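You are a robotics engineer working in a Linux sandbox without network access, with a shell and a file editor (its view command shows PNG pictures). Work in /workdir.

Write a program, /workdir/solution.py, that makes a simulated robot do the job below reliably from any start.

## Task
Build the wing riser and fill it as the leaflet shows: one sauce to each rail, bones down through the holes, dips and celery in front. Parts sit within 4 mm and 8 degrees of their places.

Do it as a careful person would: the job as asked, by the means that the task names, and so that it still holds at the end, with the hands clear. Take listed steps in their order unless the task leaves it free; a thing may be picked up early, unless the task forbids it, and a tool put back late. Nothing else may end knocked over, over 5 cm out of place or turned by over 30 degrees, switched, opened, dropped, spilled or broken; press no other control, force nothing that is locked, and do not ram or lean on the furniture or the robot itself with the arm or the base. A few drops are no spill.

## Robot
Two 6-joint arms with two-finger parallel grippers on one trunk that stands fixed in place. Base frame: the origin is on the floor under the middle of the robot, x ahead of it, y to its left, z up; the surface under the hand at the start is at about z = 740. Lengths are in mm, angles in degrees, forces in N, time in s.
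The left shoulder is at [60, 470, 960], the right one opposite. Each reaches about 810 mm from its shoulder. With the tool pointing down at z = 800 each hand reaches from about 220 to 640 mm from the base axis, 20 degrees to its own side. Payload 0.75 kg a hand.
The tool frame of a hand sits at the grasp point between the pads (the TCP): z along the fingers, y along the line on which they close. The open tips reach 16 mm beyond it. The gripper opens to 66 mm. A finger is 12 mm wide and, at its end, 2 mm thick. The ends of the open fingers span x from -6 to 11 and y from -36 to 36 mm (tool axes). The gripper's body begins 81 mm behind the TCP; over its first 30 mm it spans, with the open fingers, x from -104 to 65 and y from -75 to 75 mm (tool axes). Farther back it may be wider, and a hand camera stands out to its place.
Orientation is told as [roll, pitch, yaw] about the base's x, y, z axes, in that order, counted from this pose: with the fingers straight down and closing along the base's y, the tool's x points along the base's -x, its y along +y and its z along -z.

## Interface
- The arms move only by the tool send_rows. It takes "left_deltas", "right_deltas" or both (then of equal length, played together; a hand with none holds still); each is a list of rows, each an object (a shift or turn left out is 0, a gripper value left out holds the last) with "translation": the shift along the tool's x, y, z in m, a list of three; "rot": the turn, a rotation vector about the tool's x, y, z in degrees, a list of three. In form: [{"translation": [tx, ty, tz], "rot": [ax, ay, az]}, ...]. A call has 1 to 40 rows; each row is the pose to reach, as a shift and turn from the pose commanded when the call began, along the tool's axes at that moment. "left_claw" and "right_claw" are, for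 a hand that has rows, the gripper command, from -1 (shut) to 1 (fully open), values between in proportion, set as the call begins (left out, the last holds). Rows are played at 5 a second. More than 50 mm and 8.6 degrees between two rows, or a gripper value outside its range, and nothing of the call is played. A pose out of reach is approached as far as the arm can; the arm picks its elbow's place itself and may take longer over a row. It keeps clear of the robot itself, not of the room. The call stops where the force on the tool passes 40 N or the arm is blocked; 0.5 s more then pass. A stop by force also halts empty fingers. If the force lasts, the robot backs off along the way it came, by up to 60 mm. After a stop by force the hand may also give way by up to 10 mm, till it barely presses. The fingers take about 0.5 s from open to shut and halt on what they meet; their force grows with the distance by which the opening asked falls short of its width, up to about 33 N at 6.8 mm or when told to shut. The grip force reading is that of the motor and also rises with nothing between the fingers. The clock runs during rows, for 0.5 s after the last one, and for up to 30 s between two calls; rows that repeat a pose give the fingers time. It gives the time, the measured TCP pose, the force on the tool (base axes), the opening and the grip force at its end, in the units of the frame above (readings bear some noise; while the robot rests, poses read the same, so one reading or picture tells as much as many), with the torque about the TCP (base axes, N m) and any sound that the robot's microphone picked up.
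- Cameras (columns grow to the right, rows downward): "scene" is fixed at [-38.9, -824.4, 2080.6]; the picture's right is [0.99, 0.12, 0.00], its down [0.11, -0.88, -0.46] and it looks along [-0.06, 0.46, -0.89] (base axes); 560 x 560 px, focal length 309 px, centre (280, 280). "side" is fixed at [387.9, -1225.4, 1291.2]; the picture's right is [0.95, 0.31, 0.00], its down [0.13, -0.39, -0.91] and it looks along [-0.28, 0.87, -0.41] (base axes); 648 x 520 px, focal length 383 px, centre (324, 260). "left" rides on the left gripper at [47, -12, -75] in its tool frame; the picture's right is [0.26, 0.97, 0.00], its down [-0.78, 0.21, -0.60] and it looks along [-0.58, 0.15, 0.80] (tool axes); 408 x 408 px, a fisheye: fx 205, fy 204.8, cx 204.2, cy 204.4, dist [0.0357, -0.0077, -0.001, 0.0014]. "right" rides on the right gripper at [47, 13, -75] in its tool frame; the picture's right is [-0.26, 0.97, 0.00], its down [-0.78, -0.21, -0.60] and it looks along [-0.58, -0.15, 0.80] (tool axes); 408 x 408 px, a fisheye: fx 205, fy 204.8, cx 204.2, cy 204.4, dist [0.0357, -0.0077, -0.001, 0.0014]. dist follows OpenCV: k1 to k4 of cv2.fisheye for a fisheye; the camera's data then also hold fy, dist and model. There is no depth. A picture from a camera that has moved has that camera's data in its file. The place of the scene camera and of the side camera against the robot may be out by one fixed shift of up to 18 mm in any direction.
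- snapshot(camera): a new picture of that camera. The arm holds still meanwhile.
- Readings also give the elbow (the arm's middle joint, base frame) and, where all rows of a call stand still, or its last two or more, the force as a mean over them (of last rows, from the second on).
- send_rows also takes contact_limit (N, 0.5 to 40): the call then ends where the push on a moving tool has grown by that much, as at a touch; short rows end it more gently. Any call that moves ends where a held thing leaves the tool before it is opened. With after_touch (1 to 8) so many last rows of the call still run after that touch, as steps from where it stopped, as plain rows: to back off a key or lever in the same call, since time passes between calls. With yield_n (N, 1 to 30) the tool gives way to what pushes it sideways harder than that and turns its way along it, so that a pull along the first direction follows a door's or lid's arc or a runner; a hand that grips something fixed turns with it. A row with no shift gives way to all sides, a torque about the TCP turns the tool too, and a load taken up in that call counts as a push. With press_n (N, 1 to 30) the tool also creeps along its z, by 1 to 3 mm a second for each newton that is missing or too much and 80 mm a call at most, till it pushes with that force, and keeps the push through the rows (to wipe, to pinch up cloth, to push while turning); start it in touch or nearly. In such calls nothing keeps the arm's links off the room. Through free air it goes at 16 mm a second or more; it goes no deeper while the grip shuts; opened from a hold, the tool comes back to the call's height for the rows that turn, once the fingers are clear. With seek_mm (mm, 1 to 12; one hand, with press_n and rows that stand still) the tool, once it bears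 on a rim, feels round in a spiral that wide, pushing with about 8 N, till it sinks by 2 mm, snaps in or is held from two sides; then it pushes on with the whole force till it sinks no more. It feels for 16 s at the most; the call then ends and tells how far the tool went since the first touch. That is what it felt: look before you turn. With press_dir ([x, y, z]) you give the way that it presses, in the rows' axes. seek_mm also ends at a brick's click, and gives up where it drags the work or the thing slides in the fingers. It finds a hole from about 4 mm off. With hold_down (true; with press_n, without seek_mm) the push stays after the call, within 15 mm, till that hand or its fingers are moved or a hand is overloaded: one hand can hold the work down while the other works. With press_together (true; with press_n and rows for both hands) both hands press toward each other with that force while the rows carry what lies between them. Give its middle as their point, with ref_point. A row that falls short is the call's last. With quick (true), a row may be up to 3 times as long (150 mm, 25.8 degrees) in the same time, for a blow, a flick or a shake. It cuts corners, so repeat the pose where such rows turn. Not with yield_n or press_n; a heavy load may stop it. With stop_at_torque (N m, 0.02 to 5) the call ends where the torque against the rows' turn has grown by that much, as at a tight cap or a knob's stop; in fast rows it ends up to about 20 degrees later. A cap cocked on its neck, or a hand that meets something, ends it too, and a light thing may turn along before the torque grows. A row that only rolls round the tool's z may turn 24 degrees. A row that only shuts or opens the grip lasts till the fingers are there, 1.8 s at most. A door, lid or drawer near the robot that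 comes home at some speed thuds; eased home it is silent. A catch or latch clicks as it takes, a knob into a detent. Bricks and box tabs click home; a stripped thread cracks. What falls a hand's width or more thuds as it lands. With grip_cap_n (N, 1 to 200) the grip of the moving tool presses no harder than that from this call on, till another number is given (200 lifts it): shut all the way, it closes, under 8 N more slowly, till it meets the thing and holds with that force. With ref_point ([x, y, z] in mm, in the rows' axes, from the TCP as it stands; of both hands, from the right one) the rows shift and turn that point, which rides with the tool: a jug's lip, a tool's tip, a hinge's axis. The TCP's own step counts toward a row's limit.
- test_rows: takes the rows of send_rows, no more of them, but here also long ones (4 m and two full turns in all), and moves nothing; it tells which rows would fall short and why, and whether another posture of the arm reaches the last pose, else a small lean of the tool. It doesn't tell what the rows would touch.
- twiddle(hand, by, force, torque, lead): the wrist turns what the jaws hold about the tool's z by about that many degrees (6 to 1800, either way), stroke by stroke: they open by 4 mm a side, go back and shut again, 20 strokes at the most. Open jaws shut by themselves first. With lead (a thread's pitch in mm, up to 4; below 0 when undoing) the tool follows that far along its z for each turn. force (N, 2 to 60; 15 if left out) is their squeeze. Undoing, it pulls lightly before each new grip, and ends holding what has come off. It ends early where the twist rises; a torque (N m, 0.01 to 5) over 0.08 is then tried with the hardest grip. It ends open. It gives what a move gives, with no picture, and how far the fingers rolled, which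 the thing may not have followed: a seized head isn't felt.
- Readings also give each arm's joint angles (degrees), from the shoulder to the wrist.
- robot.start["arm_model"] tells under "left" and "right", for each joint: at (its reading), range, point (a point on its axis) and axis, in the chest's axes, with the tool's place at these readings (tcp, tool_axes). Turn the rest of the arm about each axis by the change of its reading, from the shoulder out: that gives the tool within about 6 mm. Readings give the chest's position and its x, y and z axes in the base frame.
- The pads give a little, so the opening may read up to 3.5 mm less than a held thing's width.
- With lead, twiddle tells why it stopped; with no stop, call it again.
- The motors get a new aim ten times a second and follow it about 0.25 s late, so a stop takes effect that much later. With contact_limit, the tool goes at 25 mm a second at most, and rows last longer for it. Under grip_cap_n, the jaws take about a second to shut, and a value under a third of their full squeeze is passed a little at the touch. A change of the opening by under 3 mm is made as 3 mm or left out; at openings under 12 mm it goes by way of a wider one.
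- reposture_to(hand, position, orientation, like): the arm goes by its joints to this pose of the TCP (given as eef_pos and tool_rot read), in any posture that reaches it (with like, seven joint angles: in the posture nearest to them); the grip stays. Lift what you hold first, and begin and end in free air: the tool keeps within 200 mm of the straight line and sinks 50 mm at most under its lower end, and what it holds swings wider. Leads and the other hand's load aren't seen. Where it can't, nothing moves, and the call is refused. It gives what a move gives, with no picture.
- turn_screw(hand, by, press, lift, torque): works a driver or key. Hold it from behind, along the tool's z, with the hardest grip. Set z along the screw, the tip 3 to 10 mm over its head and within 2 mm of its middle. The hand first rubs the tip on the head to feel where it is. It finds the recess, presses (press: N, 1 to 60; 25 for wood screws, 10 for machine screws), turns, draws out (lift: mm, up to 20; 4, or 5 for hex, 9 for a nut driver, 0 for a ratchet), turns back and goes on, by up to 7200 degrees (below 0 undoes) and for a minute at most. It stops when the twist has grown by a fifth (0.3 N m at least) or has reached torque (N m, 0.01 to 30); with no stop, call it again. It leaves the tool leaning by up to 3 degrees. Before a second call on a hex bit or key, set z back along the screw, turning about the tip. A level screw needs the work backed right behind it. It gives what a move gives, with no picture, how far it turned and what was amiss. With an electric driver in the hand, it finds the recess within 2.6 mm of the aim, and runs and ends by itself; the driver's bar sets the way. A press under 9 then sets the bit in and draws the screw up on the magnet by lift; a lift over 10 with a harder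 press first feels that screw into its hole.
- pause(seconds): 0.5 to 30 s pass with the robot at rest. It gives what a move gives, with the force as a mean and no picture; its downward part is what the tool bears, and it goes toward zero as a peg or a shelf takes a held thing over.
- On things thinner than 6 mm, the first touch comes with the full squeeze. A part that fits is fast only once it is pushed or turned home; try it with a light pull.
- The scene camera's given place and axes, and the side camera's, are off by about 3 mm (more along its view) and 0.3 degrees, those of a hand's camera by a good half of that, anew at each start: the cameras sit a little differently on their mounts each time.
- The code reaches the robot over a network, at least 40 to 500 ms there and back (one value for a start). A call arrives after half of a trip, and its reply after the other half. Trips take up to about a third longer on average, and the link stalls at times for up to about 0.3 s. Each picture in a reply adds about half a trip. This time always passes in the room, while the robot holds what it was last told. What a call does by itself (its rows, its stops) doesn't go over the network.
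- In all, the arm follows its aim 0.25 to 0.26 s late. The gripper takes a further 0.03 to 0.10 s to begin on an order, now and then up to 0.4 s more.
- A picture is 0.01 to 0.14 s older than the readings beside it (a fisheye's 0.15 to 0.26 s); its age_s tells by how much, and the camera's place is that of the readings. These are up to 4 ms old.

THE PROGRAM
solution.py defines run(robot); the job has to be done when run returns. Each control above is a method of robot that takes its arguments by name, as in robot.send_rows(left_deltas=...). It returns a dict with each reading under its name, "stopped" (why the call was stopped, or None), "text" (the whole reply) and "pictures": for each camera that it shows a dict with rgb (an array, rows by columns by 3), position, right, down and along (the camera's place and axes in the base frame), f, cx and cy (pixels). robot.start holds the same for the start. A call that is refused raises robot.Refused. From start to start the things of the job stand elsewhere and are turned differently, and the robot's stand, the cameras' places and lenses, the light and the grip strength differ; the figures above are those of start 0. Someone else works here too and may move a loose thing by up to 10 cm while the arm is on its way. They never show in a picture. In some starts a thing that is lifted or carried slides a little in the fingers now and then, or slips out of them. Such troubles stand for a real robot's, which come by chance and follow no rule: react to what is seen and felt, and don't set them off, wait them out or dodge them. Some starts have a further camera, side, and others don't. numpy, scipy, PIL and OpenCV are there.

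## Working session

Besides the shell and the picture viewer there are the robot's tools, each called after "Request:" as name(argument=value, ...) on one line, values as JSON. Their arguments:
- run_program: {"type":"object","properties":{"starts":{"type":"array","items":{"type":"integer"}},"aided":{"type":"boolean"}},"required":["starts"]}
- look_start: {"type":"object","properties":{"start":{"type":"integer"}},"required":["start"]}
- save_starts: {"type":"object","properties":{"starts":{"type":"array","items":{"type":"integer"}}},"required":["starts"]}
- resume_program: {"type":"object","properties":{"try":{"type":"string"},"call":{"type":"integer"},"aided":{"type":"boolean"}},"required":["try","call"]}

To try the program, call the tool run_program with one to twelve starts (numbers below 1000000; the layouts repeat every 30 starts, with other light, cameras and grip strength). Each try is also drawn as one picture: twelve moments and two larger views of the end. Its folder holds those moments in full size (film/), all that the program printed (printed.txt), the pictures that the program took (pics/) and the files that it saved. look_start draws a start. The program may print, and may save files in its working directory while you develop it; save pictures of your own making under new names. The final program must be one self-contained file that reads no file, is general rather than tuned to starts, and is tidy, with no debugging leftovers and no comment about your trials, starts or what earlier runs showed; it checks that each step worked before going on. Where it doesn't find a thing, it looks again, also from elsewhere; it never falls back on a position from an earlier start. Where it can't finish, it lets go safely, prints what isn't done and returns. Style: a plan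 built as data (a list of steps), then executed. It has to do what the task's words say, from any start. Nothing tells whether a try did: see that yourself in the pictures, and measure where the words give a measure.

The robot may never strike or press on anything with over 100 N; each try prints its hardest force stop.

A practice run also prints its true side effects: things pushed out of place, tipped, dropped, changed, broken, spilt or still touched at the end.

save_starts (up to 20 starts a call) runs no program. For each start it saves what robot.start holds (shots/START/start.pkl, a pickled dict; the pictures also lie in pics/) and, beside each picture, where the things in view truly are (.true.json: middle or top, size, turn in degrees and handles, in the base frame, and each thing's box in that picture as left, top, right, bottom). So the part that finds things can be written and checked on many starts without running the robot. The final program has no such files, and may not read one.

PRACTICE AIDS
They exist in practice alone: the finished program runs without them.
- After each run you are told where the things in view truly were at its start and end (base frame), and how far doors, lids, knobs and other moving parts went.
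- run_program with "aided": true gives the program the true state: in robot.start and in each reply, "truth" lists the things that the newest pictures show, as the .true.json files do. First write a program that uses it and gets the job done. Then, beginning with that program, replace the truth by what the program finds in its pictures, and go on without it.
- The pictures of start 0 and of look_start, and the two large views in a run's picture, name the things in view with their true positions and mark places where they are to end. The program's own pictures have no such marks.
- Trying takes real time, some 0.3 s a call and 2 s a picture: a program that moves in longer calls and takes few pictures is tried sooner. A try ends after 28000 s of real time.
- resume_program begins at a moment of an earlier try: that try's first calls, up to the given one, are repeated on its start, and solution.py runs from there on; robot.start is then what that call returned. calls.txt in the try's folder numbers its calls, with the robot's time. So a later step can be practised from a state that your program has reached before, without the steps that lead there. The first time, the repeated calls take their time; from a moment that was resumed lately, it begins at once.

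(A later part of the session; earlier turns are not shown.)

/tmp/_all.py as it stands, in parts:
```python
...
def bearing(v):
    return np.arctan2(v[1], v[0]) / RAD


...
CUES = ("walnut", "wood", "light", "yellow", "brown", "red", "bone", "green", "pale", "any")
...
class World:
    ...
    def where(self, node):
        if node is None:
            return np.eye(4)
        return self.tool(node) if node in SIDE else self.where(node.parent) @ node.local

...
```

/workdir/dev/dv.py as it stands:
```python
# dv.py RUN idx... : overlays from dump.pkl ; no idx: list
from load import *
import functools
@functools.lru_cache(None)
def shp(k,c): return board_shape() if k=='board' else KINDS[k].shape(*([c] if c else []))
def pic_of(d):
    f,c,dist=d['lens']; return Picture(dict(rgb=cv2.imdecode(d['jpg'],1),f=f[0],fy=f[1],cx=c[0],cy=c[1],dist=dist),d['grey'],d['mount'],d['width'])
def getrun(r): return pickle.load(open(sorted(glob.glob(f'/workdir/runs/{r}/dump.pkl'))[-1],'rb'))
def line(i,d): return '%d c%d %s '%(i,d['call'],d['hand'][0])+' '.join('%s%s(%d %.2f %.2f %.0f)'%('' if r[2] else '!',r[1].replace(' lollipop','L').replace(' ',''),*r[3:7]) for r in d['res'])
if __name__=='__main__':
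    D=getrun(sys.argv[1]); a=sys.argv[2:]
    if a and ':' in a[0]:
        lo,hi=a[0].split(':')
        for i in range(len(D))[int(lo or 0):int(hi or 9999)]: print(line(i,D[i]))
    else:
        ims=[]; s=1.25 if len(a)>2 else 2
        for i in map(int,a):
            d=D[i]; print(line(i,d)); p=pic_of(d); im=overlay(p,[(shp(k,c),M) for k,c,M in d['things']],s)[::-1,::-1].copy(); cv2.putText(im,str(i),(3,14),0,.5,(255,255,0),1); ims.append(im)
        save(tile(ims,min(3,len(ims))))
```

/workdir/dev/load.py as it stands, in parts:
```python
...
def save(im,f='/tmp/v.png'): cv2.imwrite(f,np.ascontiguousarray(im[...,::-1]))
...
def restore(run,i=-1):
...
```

```bash
cd /workdir/dev; python3 dv.py 016_start30 115 116 147 148 171 173 | cut -c1-200
```

```text
115 c365 l rail(145 0.98 1.00 0)
116 c371 l board(18 0.94 0.99 0) !rail(236 0.02 0.00 0) !side(0 0.00 0.00 0) !rail(0 0.00 0.00 0) !pan(0 0.00 0.00 0)
147 c482 r rail(52 1.00 1.00 4) !yellowL(34 0.09 0.18 0) rail(101 0.99 0.99 3) !pan(0 0.00 0.00 0) !side(9 1.00 1.00 3) !side(10 0.80 0.98 1) !brownL(0 0.00 0.00 0)
148 c485 r !rail(6 0.50 1.00 0) !yellowL(51 0.45 0.38 2) rail(118 0.86 0.98 2) !board(0 0.00 0.00 0) rail(120 0.98 1.00 5) !pan(0 0.00 0.00 0) side(17 1.00 0.99 2) side(13 1.00 0.99 1)
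171 c564 r rail(13 0.85 1.00 0) yellowL(53 0.87 0.84 1) rail(108 0.85 0.98 1) side(13 0.92 1.00 0) !pan(0 0.00 0.00 0) !side(0 0.00 0.00 0) yellowL(44 0.89 0.77 1) yellowL(25 0.76 0.62 1)
173 c572 r !rail(0 0.00 0.00 0) !yellowL(65 0.35 0.39 5) rail(90 0.90 0.94 2) !side(8 1.00 1.00 1) yellowL(41 0.66 0.62 2) !yellowL(17 0.59 0.44 2) !brownL(0 0.00 0.00 0)
```

View /tmp/v.png

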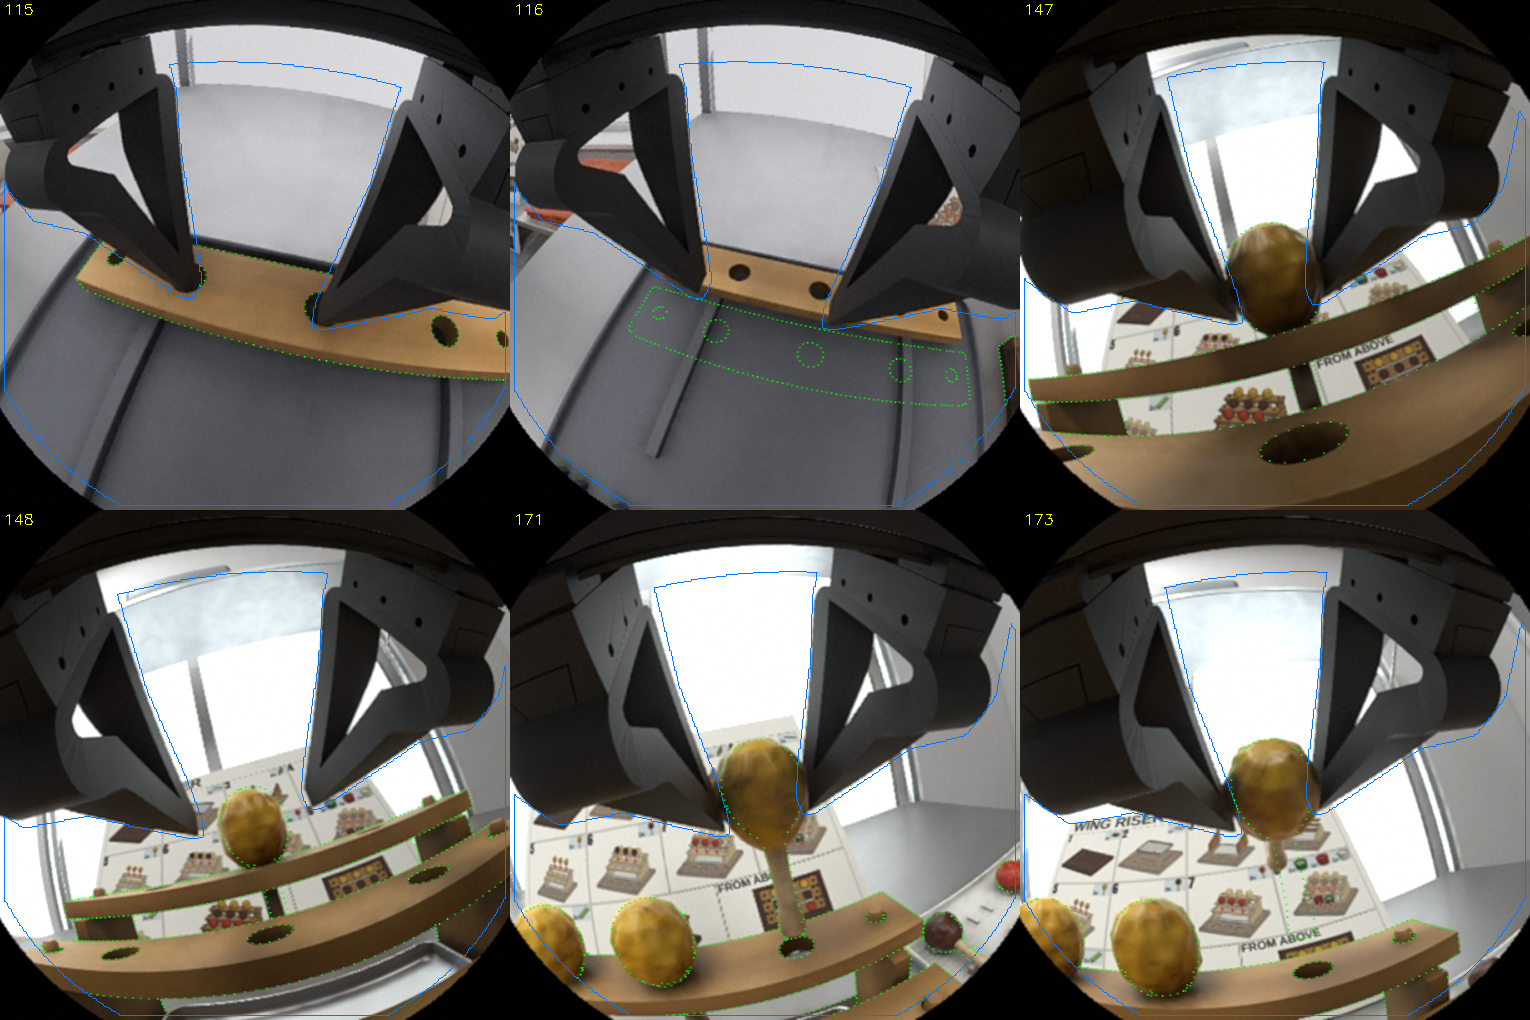

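```bash
cd /workdir/dev; python3 dv.py 016_start45 13:28 | cut -c1-330; python3 dv.py 016_start45 13 14 15 16 17 23 >/dev/null; cp /tmp/v.png /tmp/v1.png; python3 - <<'E'
from load import *
for i in (14,16,18):
    W=restore('016_start30',i).world; print([(W.where(t)[:3,3].round(),round(bearing(W.where(t)[:3,0]))) for t in W.things if t.kind=='rail' and not t.step])
E
```

```text
13 c54 r 
14 c57 r 
15 c60 r 
16 c63 r 
17 c66 r redcup(44 0.89 0.96 1) greencup(12 0.92 0.82 0) yellowL(42 0.62 0.79 1) yellowL(30 0.83 0.76 1) !brownL(42 0.55 0.69 2) brownL(22 0.68 0.77 2) !redL(35 0.63 0.67 1) !celery(0 0.00 0.00 0) !celery(0 0.00 0.00 0) !redcup(0 0.00 0.00 0) greencup(24 0.96 1.00 3) yellowL(51 0.76 0.96 16) yellowL(44 0.86 0.75 2) brownL(52 0.7
18 c71 l pan(88 0.98 1.00 4) rail(65 0.88 1.00 1) rail(35 1.00 1.00 0) rail(59 1.00 1.00 5) !side(60 0.52 0.93 12) side(48 0.98 1.00 1)
19 c74 l board(182 0.83 0.99 2) pan(88 0.85 1.00 5) rail(172 0.77 1.00 4) rail(161 0.85 1.00 1) rail(146 0.92 1.00 1) !side(9 0.44 1.00 0) side(18 0.94 1.00 1)
20 c77 l !board(0 0.00 0.00 0) pan(62 0.95 1.00 0) rail(100 0.77 1.00 6) rail(97 0.80 1.00 1) rail(129 0.89 1.00 1) side(47 0.98 1.00 2) side(41 0.98 0.99 1)
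21 c80 l !board(0 0.00 0.00 0) pan(75 0.95 1.00 1) rail(67 0.90 1.00 1) rail(42 0.81 1.00 0) rail(71 0.99 1.00 3) side(81 0.88 0.95 2) side(66 0.79 0.98 1)
22 c83 l pan(60 0.82 1.00 3) rail(78 0.82 1.00 3) rail(96 0.79 1.00 0) rail(87 0.87 1.00 5) side(80 0.59 1.00 15) side(84 0.96 0.98 10)
23 c88 r !greencup(0 0.00 0.00 0) redcup(43 0.79 0.92 1) yellowL(42 0.57 0.76 0) !yellowL(30 0.63 0.56 2) board(199 0.69 0.96 4) !brownL(42 0.62 0.65 0) redL(42 0.62 0.75 2)
24 c91 r greencup(44 0.86 1.00 1) brownL(34 0.56 0.73 4) !celery(0 0.00 0.00 0) celery(24 0.92 1.00 1) board(119 0.98 0.94 7) redcup(41 0.71 0.96 3) yellowL(50 0.66 0.71 1) !yellowL(47 0.53 0.74 1) redL(17 1.00 0.97 0) brownL(44 0.68 0.86 0)
25 c94 r celery(34 0.79 0.97 2) redcup(41 0.90 0.98 2) greencup(34 0.88 1.00 2) yellowL(44 0.66 0.80 1) brownL(41 0.68 0.89 0) !brownL(0 0.00 0.00 0) !redL(0 0.00 0.00 0) celery(34 0.62 0.97 2) !yellowL(0 0.00 0.00 0)
26 c97 r redcup(35 0.97 0.95 0) greencup(38 0.79 0.99 2) yellowL(45 0.69 0.80 0) brownL(43 0.74 0.84 1) !redL(11 0.73 0.84 1) !celery(13 0.38 0.63 1) celery(30 0.63 0.96 1) yellowL(39 0.74 0.79 0)
27 c100 r redcup(37 0.89 0.96 0) greencup(22 0.77 1.00 0) yellowL(45 0.67 0.68 0) yellowL(48 0.62 0.69 1) brownL(45 0.67 0.75 1) !brownL(40 0.50 0.69 2) redL(45 0.58 0.90 1) !celery(0 0.00 0.00 0) !celery(0 0.00 0.00 0) !yellowL(24 0.75 0.64 1) !yellowL(41 0.49 0.82 0) yellowL(38 0.79 0.85 0) yellowL(36 0.78 0.75 1) yellowL(45 0
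[(array([637., 314., 752.]), 0)]
[(array([638., 314., 753.]), 0)]
[(array([617., 319., 752.]), 14)]
```

View /tmp/v1.png

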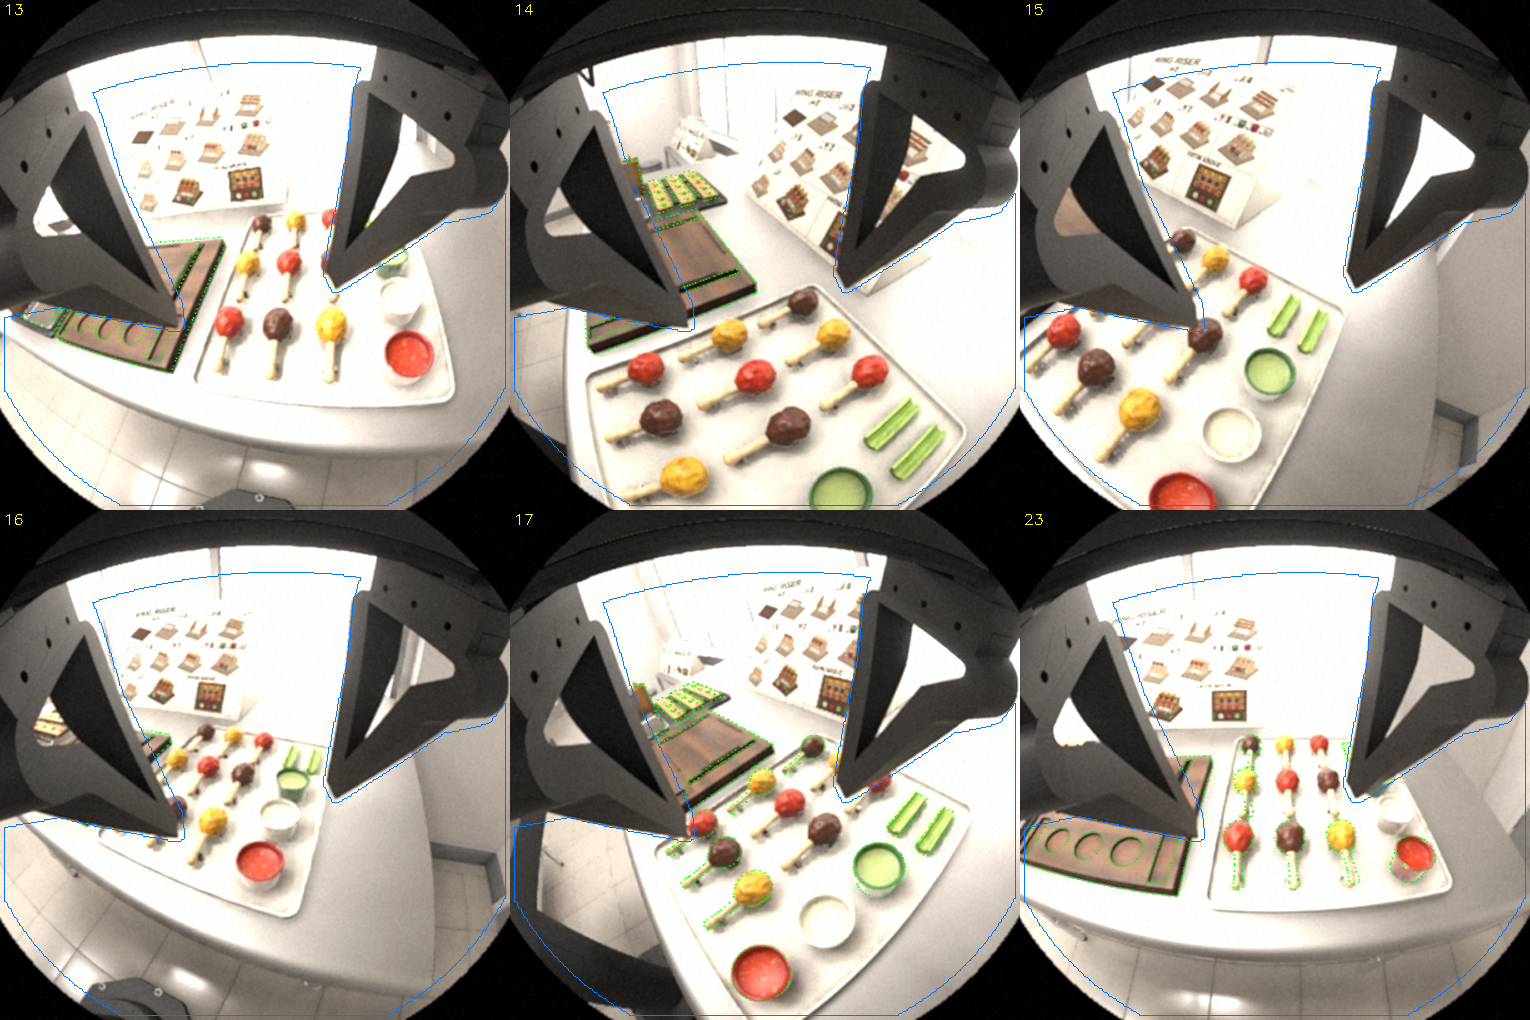

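```bash
cd /workdir/dev; cat > cm.py <<'E'
# cm.py run:idx ... : crop + cue maps (R bone, G pale, B meat)
from dv import *
ims=[];R={}
for a in sys.argv[1:]:
    r,i,x,y=a.split(':'); D=R.setdefault(r,None) or getrun(r); R[r]=D; p=pic_of(D[int(i)]); c=p.cues; ix=CUES.index
    x,y=int(x),int(y); crop=lambda im:cv2.resize(np.ascontiguousarray(im[::-1,::-1][y:y+170,x:x+170]),None,fx=2,fy=2,interpolation=cv2.INTER_NEAREST)
    ims.append(np.vstack([crop(p.rgb),crop((np.dstack([c[ix('bone')],c[ix('pale')],np.max([c[ix(k)] for k in('yellow','red','brown')],0)])*255).astype(np.uint8))])); print(a,D[int(i)]['grey'])
save(np.hstack(ims))
E
python3 cm.py 016_start45:13:170:160 016_start45:17:130:220 016_start30:147:120:170 016_start30:171:120:180; python3 - <<'E'
from dv import *
for r,i,pts in [('016_start45',13,[(218,290),(266,285),(320,238),(290,300),(245,285)]),('016_start45',17,[(254,326),(168,322),(200,330),(254,346),(230,300)]),('016_start30',147,[(200,250),(200,235),(205,200),(228,312),(150,290)]),('016_start30',171,[(216,290),(200,250)])]:
    d=getrun(r)[i]; im=cv2.GaussianBlur(pic_of(d).rgb,(0,0),1)[::-1,::-1]; print(r,i,[tuple(im[y,x].tolist()) for x,y in pts])
E
```

```text
016_start45:13:170:160 [1.06 1.   0.94]
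016_start45:17:130:220 [1.06 1.   0.94]
016_start30:147:120:170 [0.99 1.   0.98]
016_start30:171:120:180 [0.99 1.   0.98]
016_start45 13 [(241, 225, 180), (228, 214, 176), (254, 254, 253), (255, 255, 255), (254, 255, 254)]
016_start45 17 [(254, 254, 253), (254, 248, 207), (255, 255, 251), (254, 255, 251), (253, 253, 253)]
016_start30 147 [(44, 28, 6), (61, 42, 14), (92, 68, 23), (44, 37, 27), (77, 56, 34)]
016_start30 171 [(116, 95, 66), (92, 65, 21)]
```

View /tmp/v.png

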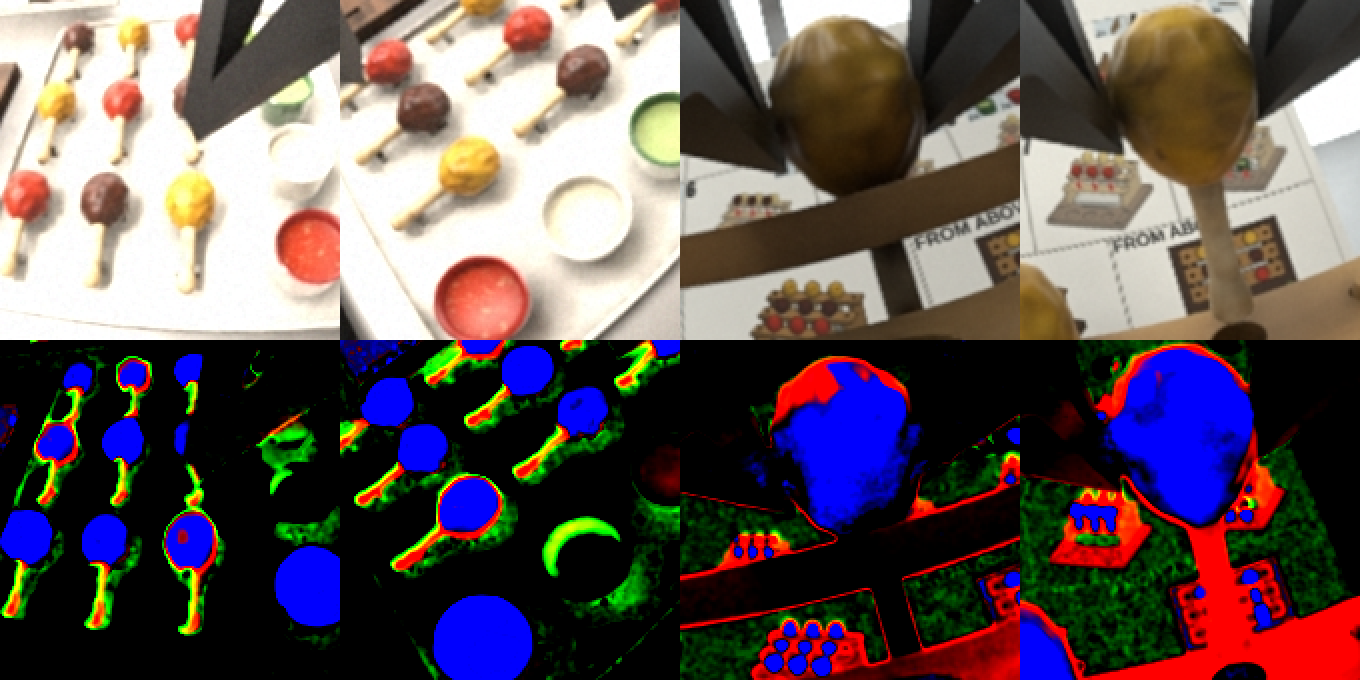

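```bash
cd /workdir; ls; wc -l src/* dev/*; ls runs | tail -30
```

```text
dev
pics
runs
shots
solution.py
src
start0
   155 src/a_geometry.py
   255 src/b_shapes.py
   215 src/c_vision.py
   204 src/d_world.py
    87 src/e_kinds.py
   246 src/f_planner.py
   139 src/g_rig.py
   103 src/h_cell.py
   165 src/i_worker.py
   243 src/j_finder.py
   256 src/k_job.py
    16 dev/NOTES.md
     8 dev/cm.py
    33 dev/crops.py
    14 dev/cu.py
    94 dev/dbg.py
    19 dev/dv.py
     5 dev/ed.py
    29 dev/ev.py
    40 dev/ex1.py
    23 dev/ex2.py
    24 dev/ex3.py
    36 dev/ex4.py
    49 dev/ex5.py
    21 dev/ex6.py
    21 dev/ex7.py
    14 dev/ex8.py
    11 dev/ex9.py
    64 dev/exlib.py
    61 dev/fitb.py
    57 dev/fitc.py
    27 dev/lay.py
    41 dev/load.py
    14 dev/m1.py
    12 dev/m2.py
    11 dev/m3.py
    23 dev/m4.py
    24 dev/m5.py
    13 dev/m6.py
     3 dev/mk.sh
    19 dev/ms.py
    16 dev/sheet.py
    11 dev/t1.py
    21 dev/t10.py
    14 dev/t11.py
    28 dev/t12.py
    18 dev/t13.py
     6 dev/t14.py
    12 dev/t15.py
    14 dev/t16.py
    28 dev/t17.py
    17 dev/t2.py
    21 dev/t3.py
    31 dev/t4.py
    35 dev/t5.py
    14 dev/t6.py
    14 dev/t7.py
    10 dev/t8.py
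    22 dev/t9.py
    37 dev/v0.py
  3263 total
013_start0
013_start3
014_start3
015_start1
015_start11
015_start15
015_start18
015_start28
015_start4
016_start30
016_start42
016_start44
016_start45
```

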